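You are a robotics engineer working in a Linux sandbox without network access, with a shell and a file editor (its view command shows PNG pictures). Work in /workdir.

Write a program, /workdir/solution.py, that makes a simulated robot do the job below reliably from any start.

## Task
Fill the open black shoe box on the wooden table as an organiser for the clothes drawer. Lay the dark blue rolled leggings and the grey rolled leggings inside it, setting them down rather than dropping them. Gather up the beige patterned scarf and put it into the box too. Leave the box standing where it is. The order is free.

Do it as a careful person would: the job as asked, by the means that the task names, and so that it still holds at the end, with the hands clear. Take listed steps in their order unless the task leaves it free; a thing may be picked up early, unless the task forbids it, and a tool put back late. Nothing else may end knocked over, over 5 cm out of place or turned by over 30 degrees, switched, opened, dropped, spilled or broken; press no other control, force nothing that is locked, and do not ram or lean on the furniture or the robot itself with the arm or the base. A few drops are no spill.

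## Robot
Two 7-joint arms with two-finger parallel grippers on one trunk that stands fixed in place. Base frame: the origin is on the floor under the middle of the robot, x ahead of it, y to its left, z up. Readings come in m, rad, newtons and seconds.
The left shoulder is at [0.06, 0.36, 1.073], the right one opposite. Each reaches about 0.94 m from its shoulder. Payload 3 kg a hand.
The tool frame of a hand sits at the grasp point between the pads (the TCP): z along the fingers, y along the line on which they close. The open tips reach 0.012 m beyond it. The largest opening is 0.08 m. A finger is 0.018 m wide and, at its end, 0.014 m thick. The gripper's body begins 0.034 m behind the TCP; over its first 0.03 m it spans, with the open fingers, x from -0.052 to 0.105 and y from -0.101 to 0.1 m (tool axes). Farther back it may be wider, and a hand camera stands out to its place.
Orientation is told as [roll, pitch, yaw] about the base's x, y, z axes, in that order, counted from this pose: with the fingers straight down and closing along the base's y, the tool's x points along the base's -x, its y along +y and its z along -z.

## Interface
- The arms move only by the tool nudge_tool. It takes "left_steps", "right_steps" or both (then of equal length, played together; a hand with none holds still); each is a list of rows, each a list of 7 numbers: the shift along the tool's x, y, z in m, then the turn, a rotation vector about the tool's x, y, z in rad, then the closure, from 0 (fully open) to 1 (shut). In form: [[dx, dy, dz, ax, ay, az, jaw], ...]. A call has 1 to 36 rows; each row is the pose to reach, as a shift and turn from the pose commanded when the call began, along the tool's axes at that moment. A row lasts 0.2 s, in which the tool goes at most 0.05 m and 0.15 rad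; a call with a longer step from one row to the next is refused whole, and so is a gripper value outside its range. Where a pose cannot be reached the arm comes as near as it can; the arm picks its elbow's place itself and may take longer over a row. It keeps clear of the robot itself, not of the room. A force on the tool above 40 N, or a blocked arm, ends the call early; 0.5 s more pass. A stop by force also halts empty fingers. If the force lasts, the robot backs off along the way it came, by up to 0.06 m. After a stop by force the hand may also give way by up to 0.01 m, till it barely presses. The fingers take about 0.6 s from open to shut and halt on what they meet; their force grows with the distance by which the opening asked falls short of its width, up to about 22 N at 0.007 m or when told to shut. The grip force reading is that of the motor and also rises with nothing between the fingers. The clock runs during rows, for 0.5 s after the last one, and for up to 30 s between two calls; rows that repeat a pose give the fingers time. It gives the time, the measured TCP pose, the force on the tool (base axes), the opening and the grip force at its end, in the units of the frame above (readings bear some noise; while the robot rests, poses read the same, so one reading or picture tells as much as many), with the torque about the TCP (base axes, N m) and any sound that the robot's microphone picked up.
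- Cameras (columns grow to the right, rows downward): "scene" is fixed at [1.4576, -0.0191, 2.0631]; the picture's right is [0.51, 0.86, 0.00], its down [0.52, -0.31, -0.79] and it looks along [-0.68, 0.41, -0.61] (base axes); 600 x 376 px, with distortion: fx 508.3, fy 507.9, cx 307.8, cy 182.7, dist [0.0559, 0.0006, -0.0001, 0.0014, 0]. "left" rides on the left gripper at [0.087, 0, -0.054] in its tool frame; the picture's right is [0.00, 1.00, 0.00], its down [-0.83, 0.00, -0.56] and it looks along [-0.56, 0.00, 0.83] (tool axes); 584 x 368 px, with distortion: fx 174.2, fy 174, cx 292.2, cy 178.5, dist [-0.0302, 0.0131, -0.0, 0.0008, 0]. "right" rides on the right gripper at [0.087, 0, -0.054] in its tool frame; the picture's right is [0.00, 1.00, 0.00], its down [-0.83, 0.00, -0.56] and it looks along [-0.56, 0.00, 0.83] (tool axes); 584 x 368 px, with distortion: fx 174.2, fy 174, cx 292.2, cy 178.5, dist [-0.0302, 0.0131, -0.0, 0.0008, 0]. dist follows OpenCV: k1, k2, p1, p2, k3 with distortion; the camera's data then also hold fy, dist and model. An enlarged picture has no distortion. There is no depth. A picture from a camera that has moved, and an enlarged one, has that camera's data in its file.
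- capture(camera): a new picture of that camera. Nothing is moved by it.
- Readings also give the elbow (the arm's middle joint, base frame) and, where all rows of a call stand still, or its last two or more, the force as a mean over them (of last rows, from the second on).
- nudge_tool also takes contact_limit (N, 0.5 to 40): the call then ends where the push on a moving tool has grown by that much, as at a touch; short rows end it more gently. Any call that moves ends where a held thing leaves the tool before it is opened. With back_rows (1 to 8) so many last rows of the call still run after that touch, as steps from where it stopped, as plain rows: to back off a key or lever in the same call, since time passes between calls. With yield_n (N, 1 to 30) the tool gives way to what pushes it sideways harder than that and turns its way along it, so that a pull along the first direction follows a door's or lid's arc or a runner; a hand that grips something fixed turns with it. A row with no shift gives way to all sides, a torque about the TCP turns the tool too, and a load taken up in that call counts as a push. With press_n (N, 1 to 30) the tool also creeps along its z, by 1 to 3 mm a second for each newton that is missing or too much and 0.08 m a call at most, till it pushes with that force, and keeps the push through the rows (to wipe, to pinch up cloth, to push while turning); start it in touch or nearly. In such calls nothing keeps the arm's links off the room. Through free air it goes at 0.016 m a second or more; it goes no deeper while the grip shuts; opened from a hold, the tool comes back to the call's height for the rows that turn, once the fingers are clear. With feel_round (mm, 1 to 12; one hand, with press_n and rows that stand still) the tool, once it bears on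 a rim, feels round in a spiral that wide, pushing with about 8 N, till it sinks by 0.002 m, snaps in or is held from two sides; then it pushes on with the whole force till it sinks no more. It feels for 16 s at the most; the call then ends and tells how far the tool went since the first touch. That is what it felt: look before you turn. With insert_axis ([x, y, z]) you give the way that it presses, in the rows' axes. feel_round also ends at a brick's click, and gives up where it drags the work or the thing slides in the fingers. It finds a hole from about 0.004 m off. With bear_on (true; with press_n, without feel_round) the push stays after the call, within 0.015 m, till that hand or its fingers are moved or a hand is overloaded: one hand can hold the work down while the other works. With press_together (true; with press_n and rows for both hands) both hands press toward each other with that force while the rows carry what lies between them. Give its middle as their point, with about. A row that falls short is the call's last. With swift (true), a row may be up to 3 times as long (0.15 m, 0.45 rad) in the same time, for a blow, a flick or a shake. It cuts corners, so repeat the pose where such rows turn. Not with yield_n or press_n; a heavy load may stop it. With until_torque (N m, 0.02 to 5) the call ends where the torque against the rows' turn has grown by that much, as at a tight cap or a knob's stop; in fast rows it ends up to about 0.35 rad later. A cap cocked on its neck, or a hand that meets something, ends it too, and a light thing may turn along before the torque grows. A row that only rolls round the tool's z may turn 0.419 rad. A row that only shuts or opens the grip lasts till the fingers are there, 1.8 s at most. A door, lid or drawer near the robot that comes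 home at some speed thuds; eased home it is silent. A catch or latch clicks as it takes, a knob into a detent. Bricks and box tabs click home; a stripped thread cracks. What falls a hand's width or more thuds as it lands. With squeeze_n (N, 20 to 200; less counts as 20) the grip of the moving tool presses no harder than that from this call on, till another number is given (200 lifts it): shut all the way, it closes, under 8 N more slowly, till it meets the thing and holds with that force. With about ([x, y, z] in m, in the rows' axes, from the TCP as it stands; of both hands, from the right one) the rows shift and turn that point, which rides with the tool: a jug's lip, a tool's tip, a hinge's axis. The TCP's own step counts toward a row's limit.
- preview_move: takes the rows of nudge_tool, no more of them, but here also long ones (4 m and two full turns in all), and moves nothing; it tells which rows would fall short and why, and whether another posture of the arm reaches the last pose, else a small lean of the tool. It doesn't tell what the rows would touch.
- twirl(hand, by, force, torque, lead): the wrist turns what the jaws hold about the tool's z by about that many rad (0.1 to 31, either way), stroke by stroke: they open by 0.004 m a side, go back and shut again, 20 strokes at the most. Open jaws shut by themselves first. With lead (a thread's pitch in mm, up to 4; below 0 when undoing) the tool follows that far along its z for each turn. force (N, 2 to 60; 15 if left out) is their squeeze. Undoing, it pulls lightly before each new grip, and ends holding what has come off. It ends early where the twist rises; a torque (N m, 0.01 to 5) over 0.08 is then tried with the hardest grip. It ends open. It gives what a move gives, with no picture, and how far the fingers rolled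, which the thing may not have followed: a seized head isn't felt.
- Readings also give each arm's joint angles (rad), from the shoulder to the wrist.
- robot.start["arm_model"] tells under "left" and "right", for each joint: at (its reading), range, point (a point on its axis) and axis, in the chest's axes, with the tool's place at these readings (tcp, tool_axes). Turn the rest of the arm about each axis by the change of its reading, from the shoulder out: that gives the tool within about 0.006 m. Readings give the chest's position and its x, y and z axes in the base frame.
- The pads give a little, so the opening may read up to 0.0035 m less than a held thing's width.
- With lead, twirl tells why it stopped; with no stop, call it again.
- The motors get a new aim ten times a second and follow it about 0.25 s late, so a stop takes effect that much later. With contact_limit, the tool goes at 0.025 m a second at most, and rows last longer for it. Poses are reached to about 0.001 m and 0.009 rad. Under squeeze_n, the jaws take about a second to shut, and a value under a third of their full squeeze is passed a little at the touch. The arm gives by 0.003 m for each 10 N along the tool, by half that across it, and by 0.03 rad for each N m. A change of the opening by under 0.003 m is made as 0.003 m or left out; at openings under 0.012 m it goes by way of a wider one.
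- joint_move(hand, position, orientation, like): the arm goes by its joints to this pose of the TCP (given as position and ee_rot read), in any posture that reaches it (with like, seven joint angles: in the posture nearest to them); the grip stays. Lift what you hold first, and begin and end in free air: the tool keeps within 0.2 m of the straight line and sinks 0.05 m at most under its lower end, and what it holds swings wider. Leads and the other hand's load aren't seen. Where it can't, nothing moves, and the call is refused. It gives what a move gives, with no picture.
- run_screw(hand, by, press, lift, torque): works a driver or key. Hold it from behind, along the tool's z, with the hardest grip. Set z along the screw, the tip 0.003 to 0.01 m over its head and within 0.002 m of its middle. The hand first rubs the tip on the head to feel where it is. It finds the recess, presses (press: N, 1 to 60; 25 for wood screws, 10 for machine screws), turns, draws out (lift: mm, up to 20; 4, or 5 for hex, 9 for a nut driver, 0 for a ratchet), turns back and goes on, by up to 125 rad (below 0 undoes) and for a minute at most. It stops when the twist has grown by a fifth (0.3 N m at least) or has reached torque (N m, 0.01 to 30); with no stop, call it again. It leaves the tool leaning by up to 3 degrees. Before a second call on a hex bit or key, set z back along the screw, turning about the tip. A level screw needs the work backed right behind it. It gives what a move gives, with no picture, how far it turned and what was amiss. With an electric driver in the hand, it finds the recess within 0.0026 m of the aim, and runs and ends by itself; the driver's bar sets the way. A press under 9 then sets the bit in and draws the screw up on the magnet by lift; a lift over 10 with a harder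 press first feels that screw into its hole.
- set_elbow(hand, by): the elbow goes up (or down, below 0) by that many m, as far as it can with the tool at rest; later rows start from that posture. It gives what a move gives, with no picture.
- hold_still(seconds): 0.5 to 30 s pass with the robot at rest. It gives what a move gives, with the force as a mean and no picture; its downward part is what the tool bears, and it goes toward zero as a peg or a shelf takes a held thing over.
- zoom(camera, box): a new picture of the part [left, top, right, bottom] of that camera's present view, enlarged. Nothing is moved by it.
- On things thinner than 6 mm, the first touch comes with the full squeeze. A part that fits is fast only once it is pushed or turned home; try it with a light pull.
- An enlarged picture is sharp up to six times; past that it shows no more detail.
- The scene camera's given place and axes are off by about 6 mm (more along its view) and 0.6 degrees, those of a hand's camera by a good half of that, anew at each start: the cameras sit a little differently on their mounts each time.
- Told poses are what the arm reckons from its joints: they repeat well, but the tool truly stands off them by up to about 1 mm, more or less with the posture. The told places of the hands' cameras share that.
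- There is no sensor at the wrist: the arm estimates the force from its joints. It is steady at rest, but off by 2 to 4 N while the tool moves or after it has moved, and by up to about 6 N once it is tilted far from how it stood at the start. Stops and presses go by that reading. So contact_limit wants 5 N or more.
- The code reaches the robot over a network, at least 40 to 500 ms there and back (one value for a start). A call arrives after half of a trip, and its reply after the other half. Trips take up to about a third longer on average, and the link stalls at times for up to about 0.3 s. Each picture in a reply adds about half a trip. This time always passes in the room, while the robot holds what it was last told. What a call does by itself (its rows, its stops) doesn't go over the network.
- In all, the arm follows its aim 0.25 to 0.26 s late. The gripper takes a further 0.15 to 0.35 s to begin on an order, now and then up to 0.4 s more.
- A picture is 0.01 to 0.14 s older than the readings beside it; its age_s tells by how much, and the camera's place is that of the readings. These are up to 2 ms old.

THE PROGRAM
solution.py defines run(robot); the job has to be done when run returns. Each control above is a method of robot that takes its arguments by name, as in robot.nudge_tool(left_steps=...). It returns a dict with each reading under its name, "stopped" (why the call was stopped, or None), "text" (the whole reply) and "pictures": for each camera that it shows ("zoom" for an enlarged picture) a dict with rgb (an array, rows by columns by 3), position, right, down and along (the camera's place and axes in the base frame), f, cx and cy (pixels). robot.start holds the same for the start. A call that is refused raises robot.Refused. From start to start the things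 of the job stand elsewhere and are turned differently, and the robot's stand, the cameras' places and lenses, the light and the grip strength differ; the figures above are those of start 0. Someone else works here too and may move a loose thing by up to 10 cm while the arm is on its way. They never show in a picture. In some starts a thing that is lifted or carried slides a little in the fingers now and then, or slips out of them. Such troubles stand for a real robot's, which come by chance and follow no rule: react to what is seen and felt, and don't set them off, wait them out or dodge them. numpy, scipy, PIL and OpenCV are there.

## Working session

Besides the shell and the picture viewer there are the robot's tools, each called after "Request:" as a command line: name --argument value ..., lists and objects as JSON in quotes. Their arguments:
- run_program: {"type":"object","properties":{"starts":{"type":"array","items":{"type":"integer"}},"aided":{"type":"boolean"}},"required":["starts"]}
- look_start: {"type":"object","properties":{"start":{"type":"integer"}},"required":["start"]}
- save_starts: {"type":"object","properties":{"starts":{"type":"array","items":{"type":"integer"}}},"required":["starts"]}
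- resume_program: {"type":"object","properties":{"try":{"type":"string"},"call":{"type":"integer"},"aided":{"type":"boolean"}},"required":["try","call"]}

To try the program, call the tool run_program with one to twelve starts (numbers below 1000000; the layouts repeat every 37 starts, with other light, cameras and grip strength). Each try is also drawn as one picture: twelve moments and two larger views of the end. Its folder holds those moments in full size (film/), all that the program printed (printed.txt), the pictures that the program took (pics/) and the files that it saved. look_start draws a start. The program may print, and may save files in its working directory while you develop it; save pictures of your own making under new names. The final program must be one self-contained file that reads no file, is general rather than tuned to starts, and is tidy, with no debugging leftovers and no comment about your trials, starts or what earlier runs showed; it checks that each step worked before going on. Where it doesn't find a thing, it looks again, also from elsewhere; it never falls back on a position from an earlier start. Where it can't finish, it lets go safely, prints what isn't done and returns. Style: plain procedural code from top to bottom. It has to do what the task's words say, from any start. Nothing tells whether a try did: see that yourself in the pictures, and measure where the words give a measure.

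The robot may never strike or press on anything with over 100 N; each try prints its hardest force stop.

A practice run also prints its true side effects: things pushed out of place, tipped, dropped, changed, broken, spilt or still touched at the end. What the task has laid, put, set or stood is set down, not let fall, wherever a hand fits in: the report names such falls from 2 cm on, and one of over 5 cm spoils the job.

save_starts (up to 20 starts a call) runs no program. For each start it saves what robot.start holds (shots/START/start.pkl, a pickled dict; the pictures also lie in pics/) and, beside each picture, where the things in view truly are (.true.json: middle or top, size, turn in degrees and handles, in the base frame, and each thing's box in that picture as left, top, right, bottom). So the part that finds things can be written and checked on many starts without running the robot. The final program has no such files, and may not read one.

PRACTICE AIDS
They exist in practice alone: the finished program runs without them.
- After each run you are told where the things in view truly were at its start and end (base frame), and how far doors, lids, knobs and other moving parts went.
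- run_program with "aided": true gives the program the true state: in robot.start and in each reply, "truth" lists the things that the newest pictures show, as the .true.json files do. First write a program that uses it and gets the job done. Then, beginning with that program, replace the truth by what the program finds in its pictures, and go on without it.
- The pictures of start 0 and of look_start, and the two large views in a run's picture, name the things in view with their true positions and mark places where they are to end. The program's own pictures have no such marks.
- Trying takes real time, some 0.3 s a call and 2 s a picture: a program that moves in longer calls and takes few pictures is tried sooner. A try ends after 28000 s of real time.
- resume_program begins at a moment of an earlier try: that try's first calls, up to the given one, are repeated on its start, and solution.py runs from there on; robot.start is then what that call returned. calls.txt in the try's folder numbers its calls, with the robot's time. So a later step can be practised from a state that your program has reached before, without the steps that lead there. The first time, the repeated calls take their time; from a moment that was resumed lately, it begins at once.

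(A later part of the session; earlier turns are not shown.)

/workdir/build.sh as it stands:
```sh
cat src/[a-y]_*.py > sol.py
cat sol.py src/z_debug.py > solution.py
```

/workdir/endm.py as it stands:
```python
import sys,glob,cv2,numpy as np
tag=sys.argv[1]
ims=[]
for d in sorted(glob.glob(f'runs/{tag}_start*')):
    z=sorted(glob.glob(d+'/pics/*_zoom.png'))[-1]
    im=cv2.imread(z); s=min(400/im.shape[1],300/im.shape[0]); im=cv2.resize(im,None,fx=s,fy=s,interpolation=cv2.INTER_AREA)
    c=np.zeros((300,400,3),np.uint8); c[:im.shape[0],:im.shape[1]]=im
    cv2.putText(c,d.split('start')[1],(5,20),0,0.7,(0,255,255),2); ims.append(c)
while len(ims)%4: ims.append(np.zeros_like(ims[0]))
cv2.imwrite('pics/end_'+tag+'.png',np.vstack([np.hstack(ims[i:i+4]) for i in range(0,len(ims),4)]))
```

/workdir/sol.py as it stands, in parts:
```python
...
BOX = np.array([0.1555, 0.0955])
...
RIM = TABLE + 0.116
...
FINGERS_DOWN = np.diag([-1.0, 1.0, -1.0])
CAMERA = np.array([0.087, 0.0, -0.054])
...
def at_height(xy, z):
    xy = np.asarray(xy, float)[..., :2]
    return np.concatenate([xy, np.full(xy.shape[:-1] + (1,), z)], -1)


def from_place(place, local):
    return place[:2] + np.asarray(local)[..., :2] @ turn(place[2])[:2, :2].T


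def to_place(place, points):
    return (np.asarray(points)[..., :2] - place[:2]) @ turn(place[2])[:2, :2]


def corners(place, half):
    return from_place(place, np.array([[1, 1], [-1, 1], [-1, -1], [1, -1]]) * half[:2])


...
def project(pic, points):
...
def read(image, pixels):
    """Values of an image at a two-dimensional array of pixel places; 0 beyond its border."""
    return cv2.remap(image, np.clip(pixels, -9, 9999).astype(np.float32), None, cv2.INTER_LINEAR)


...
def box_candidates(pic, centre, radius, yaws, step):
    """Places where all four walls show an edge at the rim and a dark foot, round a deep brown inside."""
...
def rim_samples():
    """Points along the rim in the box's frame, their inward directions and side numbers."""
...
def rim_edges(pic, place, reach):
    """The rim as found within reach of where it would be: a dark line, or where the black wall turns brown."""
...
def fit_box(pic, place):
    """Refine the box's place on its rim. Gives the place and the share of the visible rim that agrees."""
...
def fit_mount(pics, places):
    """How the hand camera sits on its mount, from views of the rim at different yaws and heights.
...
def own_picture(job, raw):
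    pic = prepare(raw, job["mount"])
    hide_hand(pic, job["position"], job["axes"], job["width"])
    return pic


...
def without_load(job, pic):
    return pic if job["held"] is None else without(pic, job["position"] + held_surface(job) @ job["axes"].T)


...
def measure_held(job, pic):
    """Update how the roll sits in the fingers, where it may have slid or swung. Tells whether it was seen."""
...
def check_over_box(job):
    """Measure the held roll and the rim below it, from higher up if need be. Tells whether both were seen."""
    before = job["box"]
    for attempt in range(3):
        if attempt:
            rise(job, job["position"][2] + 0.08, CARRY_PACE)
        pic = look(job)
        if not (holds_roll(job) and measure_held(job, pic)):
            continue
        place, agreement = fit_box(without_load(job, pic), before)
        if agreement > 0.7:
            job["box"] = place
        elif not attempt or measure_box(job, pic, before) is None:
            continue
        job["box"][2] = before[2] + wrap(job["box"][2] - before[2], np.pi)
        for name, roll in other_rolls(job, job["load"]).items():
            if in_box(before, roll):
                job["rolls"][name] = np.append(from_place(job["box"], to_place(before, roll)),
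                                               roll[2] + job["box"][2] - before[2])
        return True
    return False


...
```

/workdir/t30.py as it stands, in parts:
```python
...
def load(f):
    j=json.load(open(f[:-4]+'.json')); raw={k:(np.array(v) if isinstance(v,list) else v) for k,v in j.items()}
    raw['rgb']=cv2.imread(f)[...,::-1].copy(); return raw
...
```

Request:
run_program --starts '[243,244,245,246,247,248,249,250,251,252,253,254]'

```text
start 243: the program ran to its end; ended at 145 s after 80 calls; force stops 0; side effects: none; picture: runs/024_start243/film.png
truly, at the start (base frame, m): rolled leggings middle [0.248, 1.029, 0.82], turned 78.0 degrees; shoe box middle [0.37, 0.745, 0.858], turned -128.0 degrees; rolled leggings middle [0.027, 1.043, 0.82], turned -168.0 degrees; patterned scarf middle [0.593, 0.553, 0.807], its own corners (two of the hem, then the upper outer ends) [[0.613, 0.734, 0.801], [0.412, 0.545, 0.819], [0.581, 0.357, 0.806], [0.77, 0.537, 0.803]], the middle of its top edge [0.66, 0.446, 0.811], 34% lying open
truly, at the end (base frame, m): rolled leggings middle [0.34, 0.716, 0.824], turned 142.0 degrees; shoe box middle [0.371, 0.745, 0.858], turned -128.0 degrees; rolled leggings middle [0.397, 0.778, 0.824], turned 142.0 degrees; patterned scarf middle [0.371, 0.752, 0.853], its own corners (two of the hem, then the upper outer ends) [[0.298, 0.658, 0.805], [0.364, 0.656, 0.827], [0.499, 0.82, 0.805], [0.382, 0.849, 0.821]], the middle of its top edge [0.472, 0.809, 0.865], 15% lying open
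truly, parts that move: iron heat dial turns from 0 (shut) to 270 (open) degrees: 0 at the start, 0 to 0 on the way, 0 at the end

start 244: the program ran to its end; ended at 291 s after 166 calls; force stops 0; side effects: none; picture: runs/024_start244/film.png
truly, at the start (base frame, m): rolled leggings middle [0.254, 0.831, 0.82], turned 49.0 degrees; shoe box middle [0.458, 0.795, 0.858], turned -134.0 degrees; rolled leggings middle [0.03, 1.04, 0.82], turned -30.0 degrees; patterned scarf middle [0.664, 0.552, 0.807], its own corners (two of the hem, then the upper outer ends) [[0.684, 0.734, 0.801], [0.482, 0.545, 0.819], [0.652, 0.357, 0.806], [0.84, 0.537, 0.803]], the middle of its top edge [0.731, 0.446, 0.811], 34% lying open
truly, at the end (base frame, m): rolled leggings middle [0.498, 0.816, 0.824], turned -45.0 degrees; shoe box middle [0.458, 0.795, 0.858], turned -135.0 degrees; rolled leggings middle [0.432, 0.767, 0.824], turned -44.0 degrees; patterned scarf middle [0.463, 0.794, 0.856], its own corners (two of the hem, then the upper outer ends) [[0.374, 0.722, 0.805], [0.454, 0.706, 0.835], [0.595, 0.864, 0.805], [0.472, 0.889, 0.822]], the middle of its top edge [0.528, 0.879, 0.839], 15% lying open

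start 245: the program ran to its end; ended at 136 s after 81 calls; force stops 0; side effects: none; picture: runs/024_start245/film.png
truly, at the start (base frame, m): rolled leggings middle [0.095, 0.806, 0.82], turned 53.0 degrees; shoe box middle [0.318, 0.742, 0.858], turned -135.0 degrees; rolled leggings middle [0.177, 1.095, 0.82], turned 84.0 degrees; patterned scarf middle [0.523, 0.552, 0.807], its own corners (two of the hem, then the upper outer ends) [[0.543, 0.734, 0.801], [0.341, 0.545, 0.819], [0.51, 0.357, 0.806], [0.699, 0.537, 0.803]], the middle of its top edge [0.589, 0.446, 0.811], 34% lying open
truly, at the end (base frame, m): rolled leggings middle [0.286, 0.711, 0.824], turned -46.0 degrees; shoe box middle [0.318, 0.743, 0.858], turned -135.0 degrees; rolled leggings middle [0.35, 0.772, 0.824], turned 136.0 degrees; patterned scarf middle [0.318, 0.747, 0.86], its own corners (two of the hem, then the upper outer ends) [[0.217, 0.715, 0.81], [0.3, 0.651, 0.834], [0.44, 0.808, 0.807], [0.355, 0.841, 0.82]], the middle of its top edge [0.403, 0.825, 0.865], 14% lying open
truly, parts that move: iron heat dial turns from 0 (shut) to 270 (open) degrees: 0 at the start, 0 to 0 on the way, 0 at the end

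start 246: the program ran to its end; ended at 184 s after 86 calls; force stops 0; side effects: none; picture: runs/024_start246/film.png
truly, at the start (base frame, m): rolled leggings middle [0.235, 0.98, 0.82], turned 133.0 degrees; shoe box middle [0.446, 0.781, 0.858], turned 40.0 degrees; rolled leggings middle [0.008, 0.994, 0.82], turned -30.0 degrees; patterned scarf middle [0.664, 0.552, 0.807], its own corners (two of the hem, then the upper outer ends) [[0.684, 0.734, 0.801], [0.482, 0.545, 0.819], [0.652, 0.357, 0.806], [0.84, 0.537, 0.803]], the middle of its top edge [0.731, 0.446, 0.811], 34% lying open
truly, at the end (base frame, m): rolled leggings middle [0.479, 0.809, 0.824], turned 130.0 degrees; shoe box middle [0.446, 0.781, 0.858], turned 40.0 degrees; rolled leggings middle [0.416, 0.755, 0.824], turned -49.0 degrees; patterned scarf middle [0.454, 0.785, 0.856], its own corners (two of the hem, then the upper outer ends) [[0.354, 0.723, 0.805], [0.432, 0.696, 0.837], [0.583, 0.835, 0.806], [0.475, 0.88, 0.821]], the middle of its top edge [0.555, 0.827, 0.848], 14% lying open

start 247: the program ran to its end; ended at 172 s after 98 calls; force stops 0; side effects: none; picture: runs/024_start247/film.png
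truly, at the start (base frame, m): rolled leggings middle [0.309, 1.036, 0.82], turned 31.0 degrees; shoe box middle [0.389, 0.884, 0.858], turned -135.0 degrees; rolled leggings middle [0.112, 0.989, 0.82], turned 38.0 degrees; patterned scarf middle [0.594, 0.694, 0.807], its own corners (two of the hem, then the upper outer ends) [[0.613, 0.875, 0.801], [0.412, 0.686, 0.819], [0.581, 0.498, 0.806], [0.77, 0.678, 0.803]], the middle of its top edge [0.66, 0.587, 0.811], 34% lying open
truly, at the end (base frame, m): rolled leggings middle [0.404, 0.928, 0.824], turned 135.0 degrees; shoe box middle [0.389, 0.885, 0.858], turned -135.0 degrees; rolled leggings middle [0.361, 0.856, 0.824], turned -45.0 degrees; patterned scarf middle [0.393, 0.882, 0.854], its own corners (two of the hem, then the upper outer ends) [[0.295, 0.834, 0.805], [0.371, 0.796, 0.829], [0.534, 0.938, 0.805], [0.419, 0.978, 0.813]], the middle of its top edge [0.486, 0.95, 0.85], 16% lying open

start 248: the program ran to its end; ended at 154 s after 86 calls; force stops 0; side effects: none; picture: runs/024_start248/film.png
truly, at the start (base frame, m): rolled leggings middle [0.134, 0.923, 0.82], turned -135.0 degrees; shoe box middle [0.402, 1.013, 0.858], turned 160.0 degrees; rolled leggings middle [0.072, 1.054, 0.82], turned 140.0 degrees; patterned scarf middle [0.593, 0.623, 0.807], its own corners (two of the hem, then the upper outer ends) [[0.613, 0.805, 0.801], [0.412, 0.615, 0.819], [0.581, 0.428, 0.806], [0.77, 0.607, 0.803]], the middle of its top edge [0.66, 0.516, 0.811], 34% lying open
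truly, at the end (base frame, m): rolled leggings middle [0.446, 1.009, 0.824], turned 69.0 degrees; shoe box middle [0.402, 1.013, 0.858], turned 160.0 degrees; rolled leggings middle [0.364, 1.027, 0.824], turned 71.0 degrees; patterned scarf middle [0.409, 1.006, 0.855], its own corners (two of the hem, then the upper outer ends) [[0.324, 1.085, 0.805], [0.318, 0.981, 0.833], [0.516, 0.908, 0.805], [0.497, 1.046, 0.827]], the middle of its top edge [0.505, 0.947, 0.853], 16% lying open

start 249: the program ran to its end; ended at 176 s after 102 calls; force stops 0; side effects: none; picture: runs/024_start249/film.png
truly, at the start (base frame, m): rolled leggings middle [0.329, 0.709, 0.82], turned -79.0 degrees; shoe box middle [0.555, 0.861, 0.858], turned 117.0 degrees; rolled leggings middle [0.006, 1.067, 0.82], turned -149.0 degrees; patterned scarf middle [0.664, 0.552, 0.807], its own corners (two of the hem, then the upper outer ends) [[0.684, 0.734, 0.801], [0.482, 0.545, 0.819], [0.652, 0.357, 0.806], [0.84, 0.537, 0.803]], the middle of its top edge [0.731, 0.446, 0.811], 34% lying open
truly, at the end (base frame, m): rolled leggings middle [0.532, 0.895, 0.824], turned -154.0 degrees; shoe box middle [0.555, 0.861, 0.858], turned 117.0 degrees; rolled leggings middle [0.574, 0.825, 0.824], turned -152.0 degrees; patterned scarf middle [0.558, 0.856, 0.856], its own corners (two of the hem, then the upper outer ends) [[0.537, 0.973, 0.805], [0.475, 0.903, 0.833], [0.568, 0.713, 0.805], [0.642, 0.821, 0.823]], the middle of its top edge [0.582, 0.746, 0.852], 16% lying open
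truly, parts that move: iron heat dial turns from 0 (shut) to 270 (open) degrees: 0 at the start, 0 to 0 on the way, 0 at the end

start 250: the program ran to its end; ended at 200 s after 99 calls; force stops 0; side effects: none; picture: runs/024_start250/film.png
truly, at the start (base frame, m): rolled leggings middle [0.309, 0.899, 0.82], turned 57.0 degrees; shoe box middle [0.445, 0.806, 0.858], turned -136.0 degrees; rolled leggings middle [0.086, 1.026, 0.82], turned -124.0 degrees; patterned scarf middle [0.664, 0.552, 0.807], its own corners (two of the hem, then the upper outer ends) [[0.684, 0.734, 0.801], [0.482, 0.545, 0.819], [0.652, 0.357, 0.806], [0.84, 0.537, 0.803]], the middle of its top edge [0.731, 0.446, 0.811], 34% lying open
truly, at the end (base frame, m): rolled leggings middle [0.472, 0.837, 0.824], turned -47.0 degrees; shoe box middle [0.446, 0.806, 0.858], turned -136.0 degrees; rolled leggings middle [0.415, 0.778, 0.824], turned 134.0 degrees; patterned scarf middle [0.449, 0.811, 0.856], its own corners (two of the hem, then the upper outer ends) [[0.355, 0.776, 0.805], [0.433, 0.716, 0.829], [0.567, 0.877, 0.808], [0.459, 0.896, 0.82]], the middle of its top edge [0.537, 0.881, 0.853], 16% lying open

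start 251: the program ran to its end; ended at 144 s after 81 calls; force stops 0; side effects: none; picture: runs/024_start251/film.png
truly, at the start (base frame, m): rolled leggings middle [0.371, 0.989, 0.82], turned 67.0 degrees; shoe box middle [0.419, 0.755, 0.858], turned 56.0 degrees; rolled leggings middle [0.034, 1.083, 0.82], turned -84.0 degrees; patterned scarf middle [0.664, 0.553, 0.807], its own corners (two of the hem, then the upper outer ends) [[0.684, 0.734, 0.801], [0.482, 0.545, 0.819], [0.652, 0.357, 0.806], [0.84, 0.537, 0.803]], the middle of its top edge [0.731, 0.446, 0.811], 34% lying open
truly, at the end (base frame, m): rolled leggings middle [0.398, 0.721, 0.824], turned -34.0 degrees; shoe box middle [0.419, 0.755, 0.858], turned 56.0 degrees; rolled leggings middle [0.443, 0.79, 0.824], turned -33.0 degrees; patterned scarf middle [0.416, 0.76, 0.856], its own corners (two of the hem, then the upper outer ends) [[0.363, 0.657, 0.805], [0.432, 0.666, 0.835], [0.53, 0.847, 0.805], [0.418, 0.852, 0.825]], the middle of its top edge [0.48, 0.854, 0.855], 15% lying open
truly, parts that move: iron heat dial turns from 0 (shut) to 270 (open) degrees: 0 at the start, 0 to 0 on the way, 0 at the end

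start 252: the program ran to its end; ended at 157 s after 94 calls; force stops 0; side effects: none; picture: runs/024_start252/film.png
truly, at the start (base frame, m): rolled leggings middle [0.143, 1.017, 0.82], turned 172.0 degrees; shoe box middle [0.288, 0.854, 0.858], turned -122.0 degrees; rolled leggings middle [-0.02, 1.118, 0.82], turned -97.0 degrees; patterned scarf middle [0.452, 0.553, 0.807], its own corners (two of the hem, then the upper outer ends) [[0.472, 0.734, 0.801], [0.27, 0.545, 0.819], [0.44, 0.357, 0.806], [0.628, 0.537, 0.803]], the middle of its top edge [0.519, 0.446, 0.811], 34% lying open
truly, at the end (base frame, m): rolled leggings middle [0.268, 0.819, 0.824], turned 148.0 degrees; shoe box middle [0.288, 0.854, 0.858], turned -122.0 degrees; rolled leggings middle [0.312, 0.893, 0.824], turned -32.0 degrees; patterned scarf middle [0.286, 0.858, 0.858], its own corners (two of the hem, then the upper outer ends) [[0.221, 0.766, 0.805], [0.296, 0.766, 0.836], [0.393, 0.946, 0.806], [0.27, 0.948, 0.835]], the middle of its top edge [0.34, 0.959, 0.859], 14% lying open
truly, parts that move: iron heat dial turns from 0 (shut) to 270 (open) degrees: 0 at the start, 0 to 0 on the way, 0 at the end

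start 253: the program ran to its end; ended at 152 s after 84 calls; force stops 0; side effects: none; picture: runs/024_start253/film.png
truly, at the start (base frame, m): rolled leggings middle [0.222, 0.894, 0.82], turned -128.0 degrees; shoe box middle [0.532, 0.825, 0.858], turned 128.0 degrees; rolled leggings middle [0.022, 1.006, 0.82], turned 106.0 degrees; patterned scarf middle [0.664, 0.552, 0.807], its own corners (two of the hem, then the upper outer ends) [[0.684, 0.734, 0.801], [0.482, 0.545, 0.819], [0.652, 0.357, 0.806], [0.84, 0.537, 0.803]], the middle of its top edge [0.731, 0.446, 0.811], 34% lying open
truly, at the end (base frame, m): rolled leggings middle [0.556, 0.789, 0.824], turned -143.0 degrees; shoe box middle [0.533, 0.826, 0.858], turned 128.0 degrees; rolled leggings middle [0.508, 0.858, 0.824], turned 37.0 degrees; patterned scarf middle [0.534, 0.827, 0.854], its own corners (two of the hem, then the upper outer ends) [[0.48, 0.929, 0.805], [0.446, 0.851, 0.828], [0.581, 0.683, 0.806], [0.624, 0.797, 0.829]], the middle of its top edge [0.603, 0.737, 0.847], 15% lying open

start 254: the program ran to its end; ended at 177 s after 93 calls; force stops 0; side effects: none; picture: runs/024_start254/film.png
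truly, at the start (base frame, m): rolled leggings middle [0.25, 0.967, 0.82], turned 146.0 degrees; shoe box middle [0.318, 0.743, 0.858], turned -135.0 degrees; rolled leggings middle [0.02, 0.942, 0.82], turned -48.0 degrees; patterned scarf middle [0.523, 0.553, 0.807], its own corners (two of the hem, then the upper outer ends) [[0.543, 0.734, 0.801], [0.341, 0.545, 0.819], [0.51, 0.357, 0.806], [0.699, 0.537, 0.803]], the middle of its top edge [0.589, 0.446, 0.811], 34% lying open
truly, at the end (base frame, m): rolled leggings middle [0.289, 0.713, 0.824], turned 135.0 degrees; shoe box middle [0.318, 0.743, 0.858], turned -135.0 degrees; rolled leggings middle [0.346, 0.772, 0.824], turned -44.0 degrees; patterned scarf middle [0.329, 0.745, 0.857], its own corners (two of the hem, then the upper outer ends) [[0.228, 0.704, 0.811], [0.31, 0.654, 0.837], [0.462, 0.782, 0.806], [0.338, 0.838, 0.814]], the middle of its top edge [0.425, 0.8, 0.852], 14% lying open
```

```bash
cd /workdir; python endm.py 024; cat runs/024_*/printed.txt; python - <<'E'
import cv2,glob,numpy as np
fs=sorted(glob.glob('runs/024_start244/pics/*_left.png'))
print(len(fs))
ims=[]
for f in fs[4:34]:
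    im=cv2.resize(cv2.imread(f),(350,220),interpolation=cv2.INTER_AREA); cv2.putText(im,f.split('/')[-1][:3],(5,20),0,0.6,(0,255,255),2); ims.append(im)
while len(ims)%5: ims.append(ims[0]*0)
cv2.imwrite('pics/a.png',np.vstack([np.hstack(ims[i:i+5]) for i in range(0,len(ims),5)]))
E
```

```text
44
```

View /workdir/pics/end_024.png

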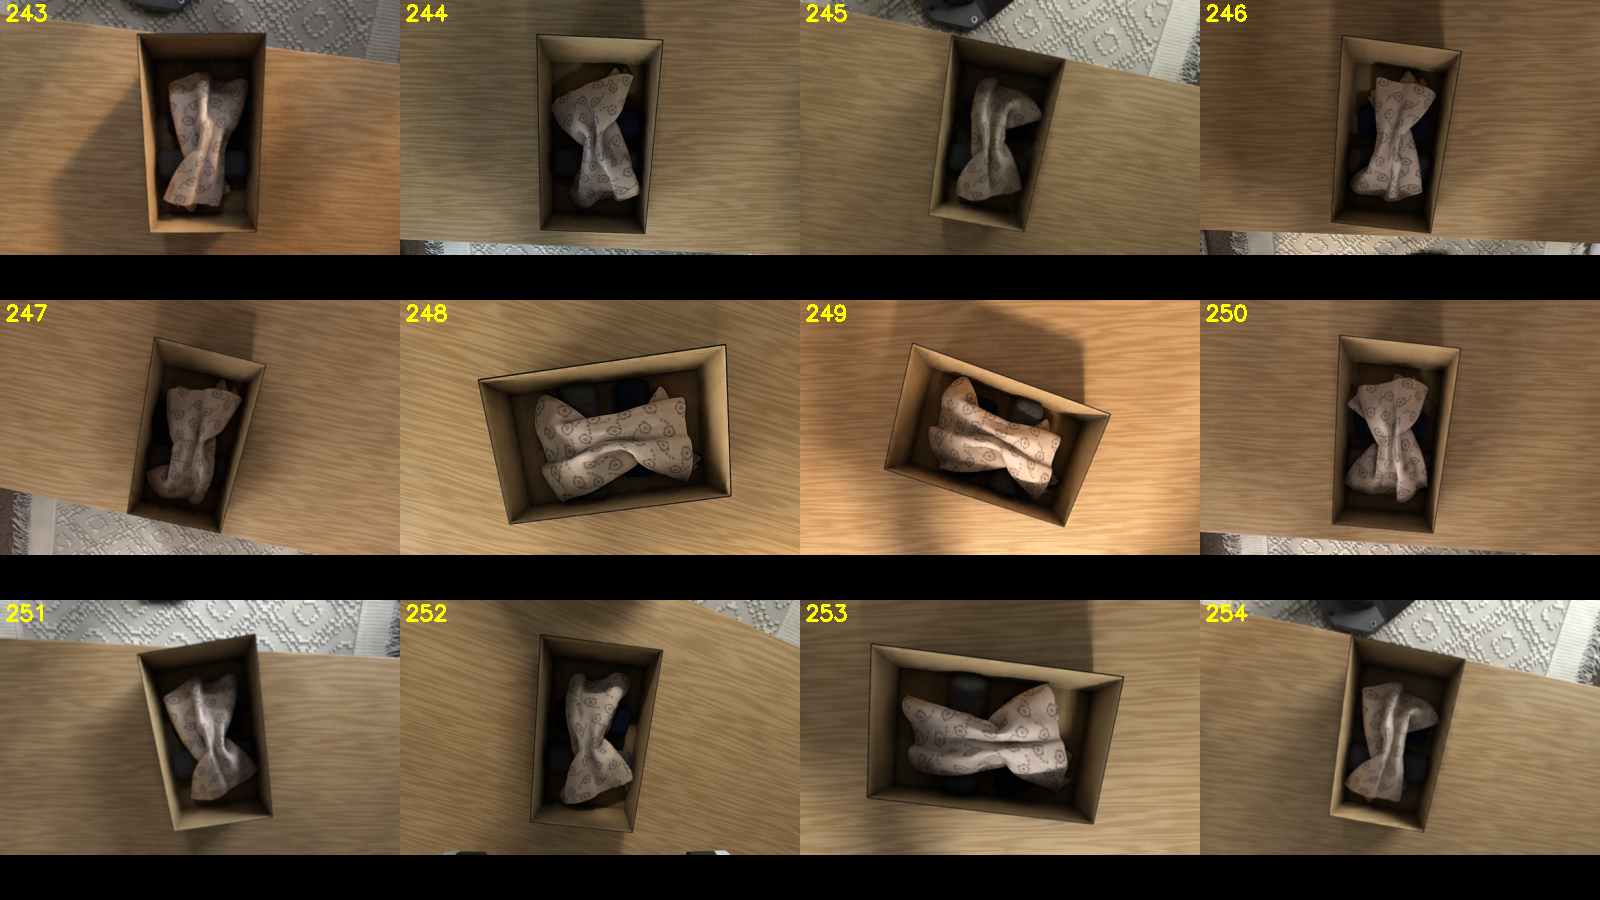

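View /workdir/pics/a.png

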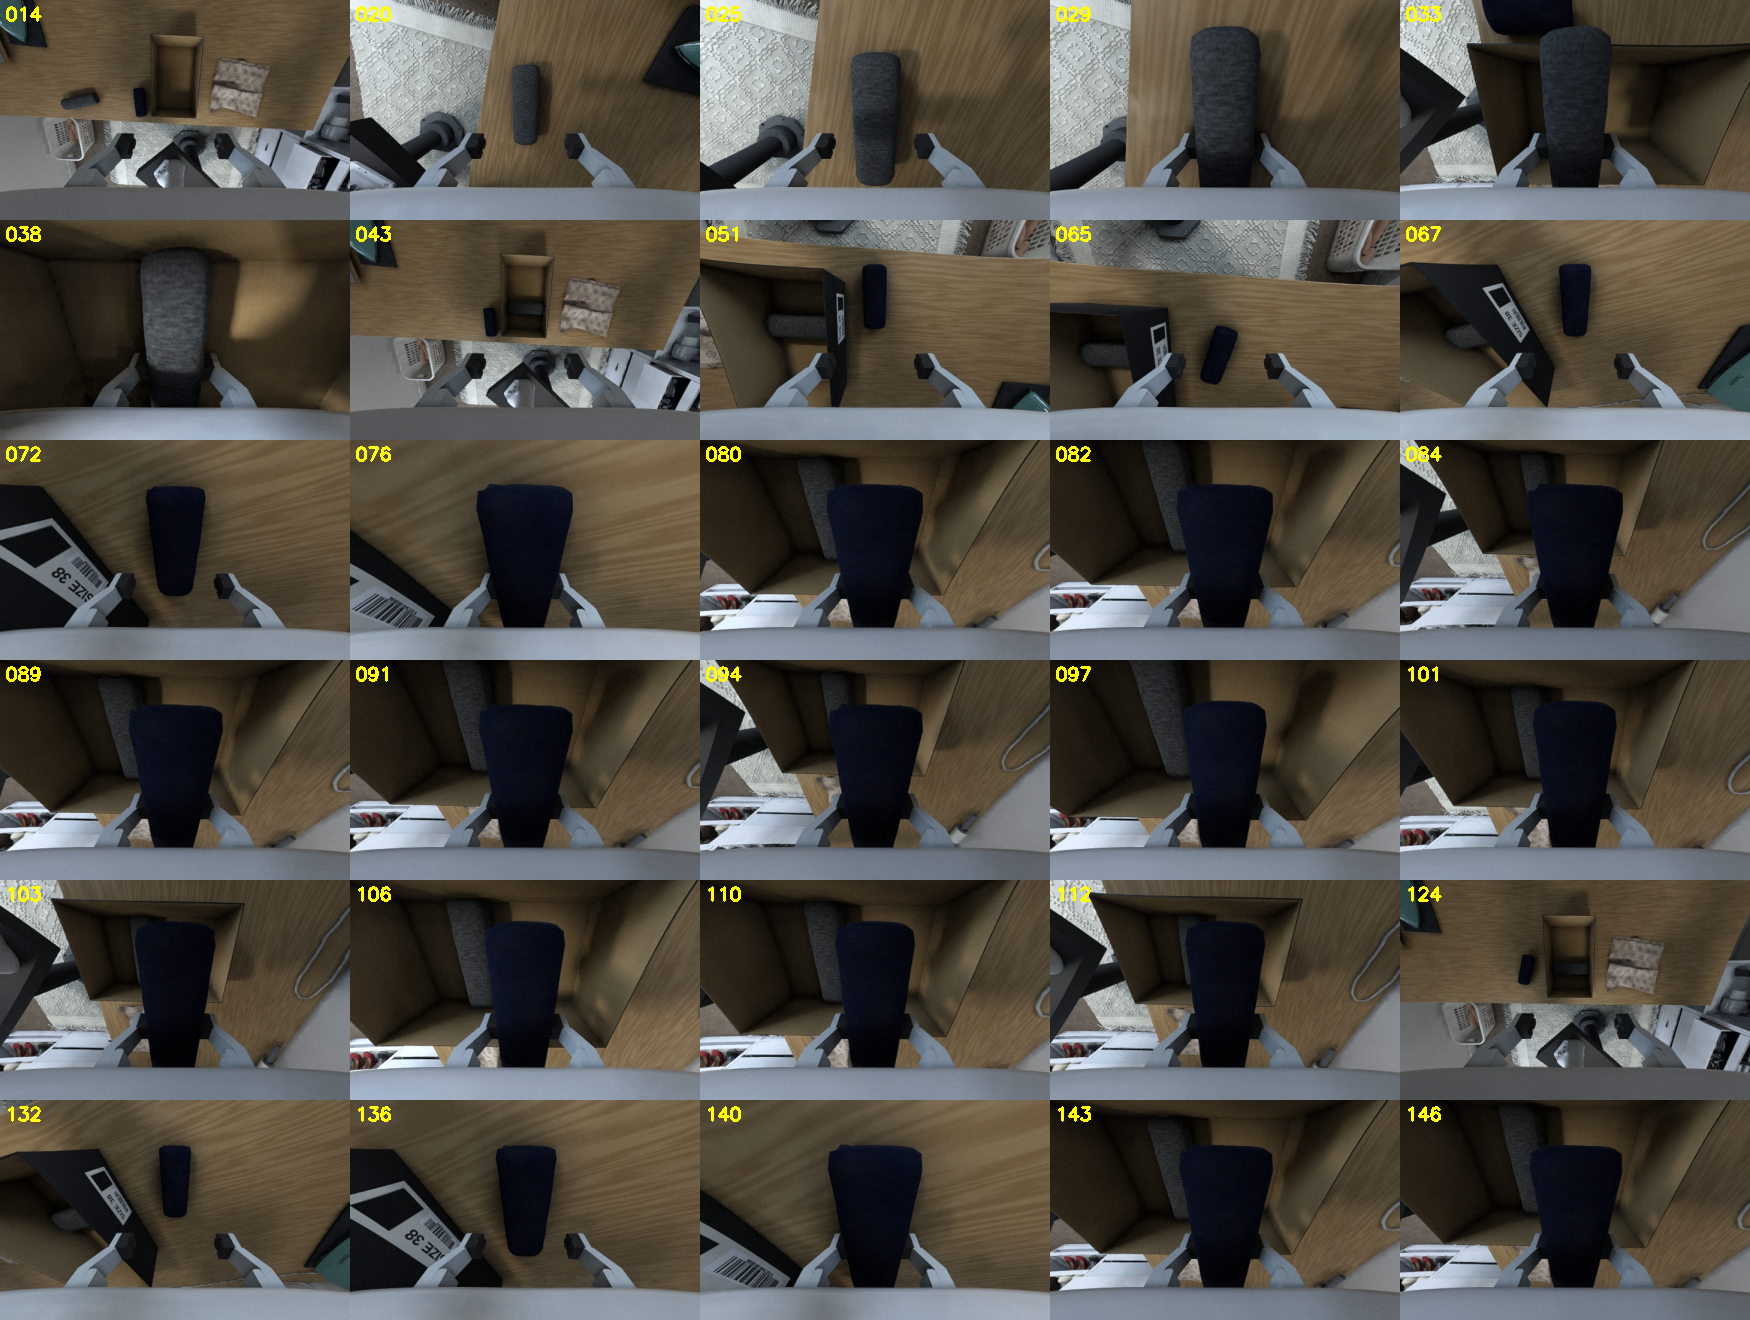

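```bash
cd /workdir; cmp sol.py solution.py && md5sum solution.py; sed -n '66,150p' runs/024_start244/calls.txt | awk '{printf "%s:%s:%s ", $1,$2,substr($4,1,4)}'; echo; for f in runs/024_start244/pics/{08,09,1}*_*.json; do python - "$f" <<'E'
import json,sys,numpy as np
j=json.load(open(sys.argv[1])); r=j['right']
print(sys.argv[1][-13:-5],j['position'],'yaw %.2f'%np.arctan2(r[1],r[0]),'along z',j['along'][2])
E
done
```

```text
052eb75260d1698852e7732ef08c31e7  solution.py
66:119.0:nudg 67:119.2:capt 68:119.7:zoom 69:121.1:zoom 70:123.5:nudg 71:123.7:capt 72:125.4:nudg 73:125.6:capt 74:127.5:nudg 75:127.8:capt 76:129.9:nudg 77:131.9:nudg 78:132.2:capt 79:134.1:nudg 80:135.6:nudg 81:135.9:capt 82:137.8:nudg 83:138.0:capt 84:140.3:nudg 85:142.1:nudg 86:142.3:capt 87:144.0:nudg 88:145.3:nudg 89:145.6:capt 90:147.5:nudg 91:147.7:capt 92:152.0:nudg 93:153.8:nudg 94:159.7:nudg 95:162.4:nudg 96:163.9:nudg 97:165.8:nudg 98:169.2:nudg 99:172.5:nudg 100:172.7:capt 101:173.1:zoom 102:174.4:zoom 103:175.5:zoom 104:176.3:zoom 105:179.8:nudg 106:183.2:nudg 107:183.4:capt 108:184.9:nudg 109:186.3:nudg 110:189.7:nudg 111:189.9:capt 112:192.8:nudg 113:195.0:nudg 114:195.2:capt 115:197.7:nudg 116:202.1:nudg 117:202.3:capt 118:204.5:nudg 119:204.7:capt 120:206.6:nudg 121:206.9:capt 122:209.0:nudg 123:210.9:nudg 124:211.1:capt 125:212.8:nudg 126:214.1:nudg 127:214.3:capt 128:216.3:nudg 129:216.5:capt 130:216.9:zoom 131:218.2:zoom 132:220.6:nudg 133:220.8:capt 134:222.6:nudg 135:228.2:nudg 136:229.9:nudg 137:230.1:capt 138:232.0:nudg 139:234.0:nudg 140:235.0:set_ 141:238.5:nudg 142:238.7:capt 143:239.1:zoom 144:239.9:zoom 145:240.7:zoom 146:242.2:nudg 147:242.4:capt 148:242.8:zoom 149:246.5:nudg 150:246.7:capt 
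080_left [0.4449, 0.8683, 1.0129] yaw 0.80 along z -0.8528
082_left [0.4586, 0.8535, 1.014] yaw 0.81 along z -0.8523
084_left [0.4586, 0.854, 1.0944] yaw 0.81 along z -0.8524
085_zoom [0.4586, 0.854, 1.0941] yaw 0.81 along z -0.8525
086_zoom [0.4586, 0.854, 1.0941] yaw 0.81 along z -0.8525
089_left [0.4438, 0.8683, 1.0129] yaw 0.81 along z -0.8486
091_left [0.4573, 0.8534, 1.0135] yaw 0.82 along z -0.852
094_left [0.4576, 0.8531, 1.094] yaw 0.82 along z -0.8519
097_left [0.4595, 0.8522, 0.9912] yaw 0.82 along z -0.8474
101_left [0.4593, 0.8544, 1.0401] yaw 0.81 along z -0.9115
103_left [0.4587, 0.8541, 1.1197] yaw 0.81 along z -0.9112
106_left [0.4598, 0.8542, 1.0062] yaw 0.80 along z -0.9107
110_left [0.4582, 0.8538, 1.023] yaw 0.81 along z -0.9084
112_left [0.4589, 0.8536, 1.1033] yaw 0.81 along z -0.9104
124_left [0.4724, 0.7815, 1.3304] yaw -0.77 along z -0.9704
125_zoom [0.4724, 0.7815, 1.3303] yaw -0.77 along z -0.9704
126_zoom [0.4723, 0.7815, 1.3304] yaw -0.77 along z -0.9704
127_zoom [0.4724, 0.7815, 1.3304] yaw -0.77 along z -0.9704
128_zoom [0.4723, 0.7815, 1.3304] yaw -0.77 along z -0.9704
132_left [0.2026, 0.875, 1.0234] yaw 2.07 along z -0.8531
136_left [0.2045, 0.8741, 0.927] yaw 2.08 along z -0.8536
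140_left [0.2046, 0.8743, 0.877] yaw 2.07 along z -0.8573
143_left [0.4442, 0.8674, 1.014] yaw 0.80 along z -0.8522
146_left [0.4592, 0.8523, 1.0202] yaw 0.81 along z -0.8704
148_left [0.4594, 0.8508, 1.1006] yaw 0.81 along z -0.8736
151_left [0.461, 0.8515, 0.9959] yaw 0.81 along z -0.8491
154_left [0.4607, 0.8507, 1.0132] yaw 0.82 along z -0.8521
157_left [0.4607, 0.8512, 1.0937] yaw 0.82 along z -0.8519
158_zoom [0.4606, 0.8513, 1.0935] yaw 0.82 along z -0.8519
159_zoom [0.4606, 0.8513, 1.0935] yaw 0.82 along z -0.8519
161_left [0.443, 0.8689, 1.0158] yaw 0.82 along z -0.8486
166_left [0.4437, 0.8679, 0.8862] yaw 0.81 along z -0.8524
171_left [0.4555, 0.7956, 1.3291] yaw -0.74 along z -0.9703
172_zoom [0.4555, 0.7958, 1.3291] yaw -0.74 along z -0.9702
173_zoom [0.4555, 0.7958, 1.329] yaw -0.74 along z -0.9702
174_zoom [0.4555, 0.7958, 1.329] yaw -0.74 along z -0.9702
177_left [0.4587, 0.796, 1.3291] yaw -0.74 along z -0.9702
178_zoom [0.4586, 0.7961, 1.329] yaw -0.74 along z -0.9702
180_left [0.6278, 0.607, 1.1292] yaw 0.64 along z -0.9697
198_left [0.4585, 0.7958, 1.3297] yaw -0.74 along z -0.97
199_zoom [0.4585, 0.7959, 1.3296] yaw -0.74 along z -0.9699
```

```bash
cd /workdir; ls runs/024_start244/pics | grep png | head -12 | tr '\n' ' '; cat > off.py <<'E'
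import json,cv2,glob,numpy as np
from sol import *
def load(f):
    j=json.load(open(f[:-4]+'.json')); raw={k:(np.array(v) if isinstance(v,list) else v) for k,v in j.items()}
    raw['rgb']=cv2.imread(f)[...,::-1].copy(); return raw
LOC=np.array([[0,1,0],[-0.829,0,-0.559],[-0.559,0,0.829]]).T
def state(job,f):
    raw=load(f); cam=np.stack([raw['right'],raw['down'],raw['along']],1)
    axes=Rotation.from_matrix(cam@LOC.T).as_matrix(); job['axes']=axes; job['position']=raw['position']-axes@CAMERA
    e=Rotation.from_matrix(axes@FINGERS_DOWN).as_euler('xyz'); job['pitch'],job['yaw']=e[1],e[2]
    return own_picture(job,raw)
def mount_of(d,box):
    job={'mount':np.zeros(6),'width':0.08}; pics=[];places=[]
    fs=sorted(glob.glob(d+'/pics/*.png'))
    last={}
    for f in fs:
        if f.endswith('_left.png') and not f.endswith('000_left.png'): cur=f; state(job,f)
        if f.endswith('_zoom.png') and len(last)<=3:
            last[cur]=own_picture(job,load(f))
    pics=list(last.values())[:3]
    places=[fit_box(p,box_candidates(p,box,0.05,box[2]+np.radians(np.arange(-8,9)),0.0015)[0][1])[0] for p in pics]
    return fit_mount(pics,places)
E
cat > t37.py <<'E'
from off import *
import sol
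d='runs/024_start244'; true=np.array([0.458,0.795,np.radians(-134.4)])
mount,box,miss=mount_of(d,true); print(mount.round(4),box.round(4),miss)
job={'mount':mount,'width':0.055,'load':'blue','box':box,'held':np.array([0,0,0,0,-0.35])}
ims=[]
for n in ('076','080','082','084','089','091','094','097','143','146','148','154','161'):
    if n=='143': job['held']=np.array([0,0,0,0,-0.35])
    pic=state(job,f'{d}/pics/{n}_left.png'); ok=measure_held(job,pic)
    p=without_load(job,pic); place,ag=fit_box(p,box)
    print(n,ok,job['held'].round(3),'box err',(to_place(box,place)*1000).round(1),round(place[2]-box[2],3),round(ag,2))
    if n in ('080','082','094','161'):
        im=cv2.resize(p['raw']['rgb'][...,::-1],None,fx=1.5,fy=1.5,interpolation=cv2.INTER_CUBIC); im=np.uint8(255*(im/255.)**0.7)
        loc,_,_=rim_samples()
        for pl,c in ((box,(0,255,0)),(place,(0,0,255))):
            for q in project(p,at_height(from_place(pl,loc),RIM)): cv2.circle(im,tuple(np.clip((q+.5)*1.5,-99,9999).astype(int)),1,c,-1)
        for q in rim_edges(p,box,0.008)['found']: cv2.circle(im,tuple(((q+.5)*1.5).astype(int)),3,(255,255,0),1)
        ims.append(im)
cv2.imwrite('pics/a.png',np.vstack([np.hstack(ims[:2]),np.hstack(ims[2:])]))
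E
python t37.py
```

```text
000_left.png 000_right.png 000_scene.png 001_scene.png 003_left.png 004_zoom.png 007_left.png 008_zoom.png 011_left.png 012_zoom.png 014_left.png 015_zoom.png [ 0.0004  0.0038 -0.0018 -0.0037  0.0024 -0.0002] [ 0.4589  0.7951 -2.3492] 0.08804318792481555
076 True [ 0.009 -0.     0.003 -0.01  -0.103] box err [0. 0.] 0.0 0.0
080 True [ 0.009 -0.001  0.004 -0.015 -0.094] box err [ 0.  19.4] 0.005 0.79
082 True [ 0.009 -0.001  0.003 -0.016 -0.095] box err [ 0.  -1.3] -0.0 1.0
084 True [ 0.009 -0.001  0.004 -0.018 -0.09 ] box err [-0.3 -1. ] 0.004 0.89
089 True [ 0.009 -0.     0.006 -0.019 -0.088] box err [ 0. 19.] 0.003 0.81
091 True [ 0.009 -0.     0.006 -0.021 -0.085] box err [ 0.1 -1.4] -0.001 1.0
094 True [ 0.009 -0.001  0.006 -0.022 -0.082] box err [-0.1 -1.2] 0.005 0.91
097 True [ 0.01  -0.001  0.008 -0.01  -0.212] box err [-0.1  5.8] -0.002 0.0
143 True [ 0.008 -0.     0.005 -0.016 -0.102] box err [-0.  -1.6] 0.001 0.97
146 True [ 0.008 -0.     0.006 -0.019 -0.096] box err [-0.1 -0.4] -0.0 0.95
148 True [ 0.008 -0.     0.007 -0.019 -0.09 ] box err [-0.3 -1.3] 0.003 0.89
154 True [ 0.009 -0.001  0.006 -0.021 -0.069] box err [ 0.1 -1. ] -0.002 1.0
161 True [ 0.009 -0.001  0.006 -0.021 -0.068] box err [-0.  -1.6] 0.001 0.95
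```

View /workdir/pics/a.png

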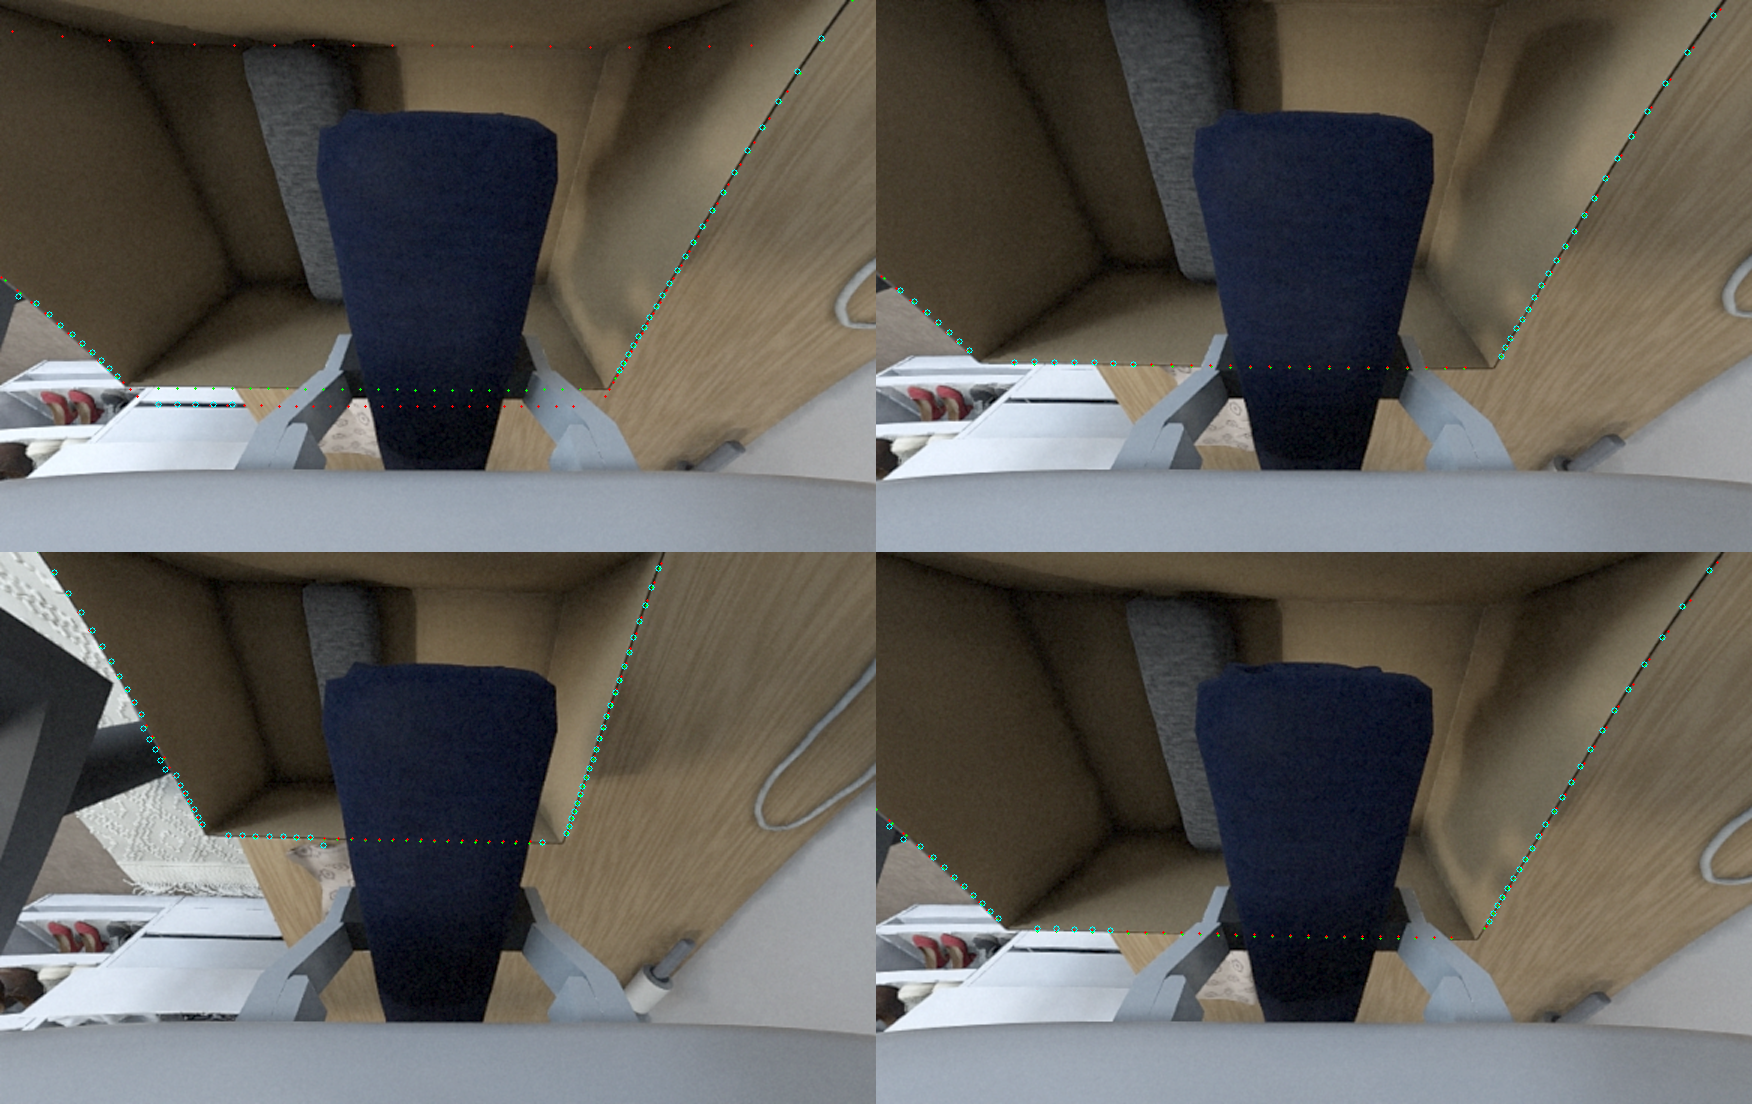

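```bash
cd /workdir; python - <<'E'
import glob,re,numpy as np
sh=[]
for t in ('009','011','012','021','023'):
  for d in sorted(glob.glob(f'runs/{t}_start*')):
    box=None; fits=[]
    for l in open(d+'/log.txt'):
        m=re.search(r'(survey|check_over_box) -> .*\[([-\d. ]+)\]\s*$',l)
        f=re.search(r'fit_box -> \(\[([-\d. ]+)\] ([\d.]+)',l)
        if f: fits.append(f.group(2))
        if m:
            v=np.array(m.group(2).split(),float)
            if m.group(1)=='check_over_box': sh.append((round(np.linalg.norm(v[:2]-box[:2])*1000,1),round(abs((v[2]-box[2]+np.pi/2)%np.pi-np.pi/2),3),d[5:],fits))
            box=v; fits=[]
s=np.array([x[0] for x in sh]); print(len(s),np.percentile(s,[50,90,97]))
for x in sorted(sh,key=lambda x:-x[0])[:8]: print(x)
print('more than one fit:',[x for x in sh if len(x[3])>1])
print(max(x[1] for x in sh))
E
```

```text
91 [1.  1.4 2.2]
(np.float64(2.2), np.float64(0.002), '011_start217', ['0.883'])
(np.float64(2.2), np.float64(0.0), '012_start230', ['0.900'])
(np.float64(2.2), np.float64(0.0), '012_start231', ['0.922'])
(np.float64(2.2), np.float64(0.002), '021_start1047', ['0.893'])
(np.float64(2.2), np.float64(0.002), '021_start1058', ['0.981'])
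(np.float64(2.2), np.float64(0.0), '021_start231', ['0.921'])
(np.float64(2.0), np.float64(0.001), '021_start1068', ['0.944'])
(np.float64(2.0), np.float64(0.004), '021_start227', ['0.866'])
more than one fit: []
0.011
```

```bash
cd /workdir; python - <<'E'
import glob
def sub(a,b):
    n=0
    for f in glob.glob('src/[a-y]_*.py'):
        s=open(f).read()
        if a in s: n+=s.count(a); open(f,'w').write(s.replace(a,b))
    assert n==1,(a,n)
sub('''        if agreement > 0.7:
            job["box"] = place
''','''        if agreement > 0.7 and np.abs(corners(place, BOX) - corners(before, BOX)).max() < 0.005:
            job["box"] = place
''')
sub('''    """Measure the held roll and the rim below it, from higher up if need be. Tells whether both were seen."""
''','''    """Measure the held roll and the rim below it. Tells whether both were seen.

    Low down, little of the rim shows; so a box that seems to have moved is measured anew from higher up."""
''')
E
sh build.sh; cp sol.py solution.py; grep -n -A26 "^def check_over_box" solution.py; md5sum solution.py
```

```text
1048:def check_over_box(job):
1049-    """Measure the held roll and the rim below it. Tells whether both were seen.
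1050-
1051-    Low down, little of the rim shows; so a box that seems to have moved is measured anew from higher up."""
1052-    before = job["box"]
1053-    for attempt in range(3):
1054-        if attempt:
1055-            rise(job, job["position"][2] + 0.08, CARRY_PACE)
1056-        pic = look(job)
1057-        if not (holds_roll(job) and measure_held(job, pic)):
1058-            continue
1059-        place, agreement = fit_box(without_load(job, pic), before)
1060-        if agreement > 0.7 and np.abs(corners(place, BOX) - corners(before, BOX)).max() < 0.005:
1061-            job["box"] = place
1062-        elif not attempt or measure_box(job, pic, before) is None:
1063-            continue
1064-        job["box"][2] = before[2] + wrap(job["box"][2] - before[2], np.pi)
1065-        for name, roll in other_rolls(job, job["load"]).items():
1066-            if in_box(before, roll):
1067-                job["rolls"][name] = np.append(from_place(job["box"], to_place(before, roll)),
1068-                                               roll[2] + job["box"][2] - before[2])
1069-        return True
1070-    return False
1071-
1072-
1073-def roll_rests(job):
1074-    """Whether the held roll touches the box's floor or the other roll."""
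662e37b641e07b53f02727c356ce45b7  solution.py
```

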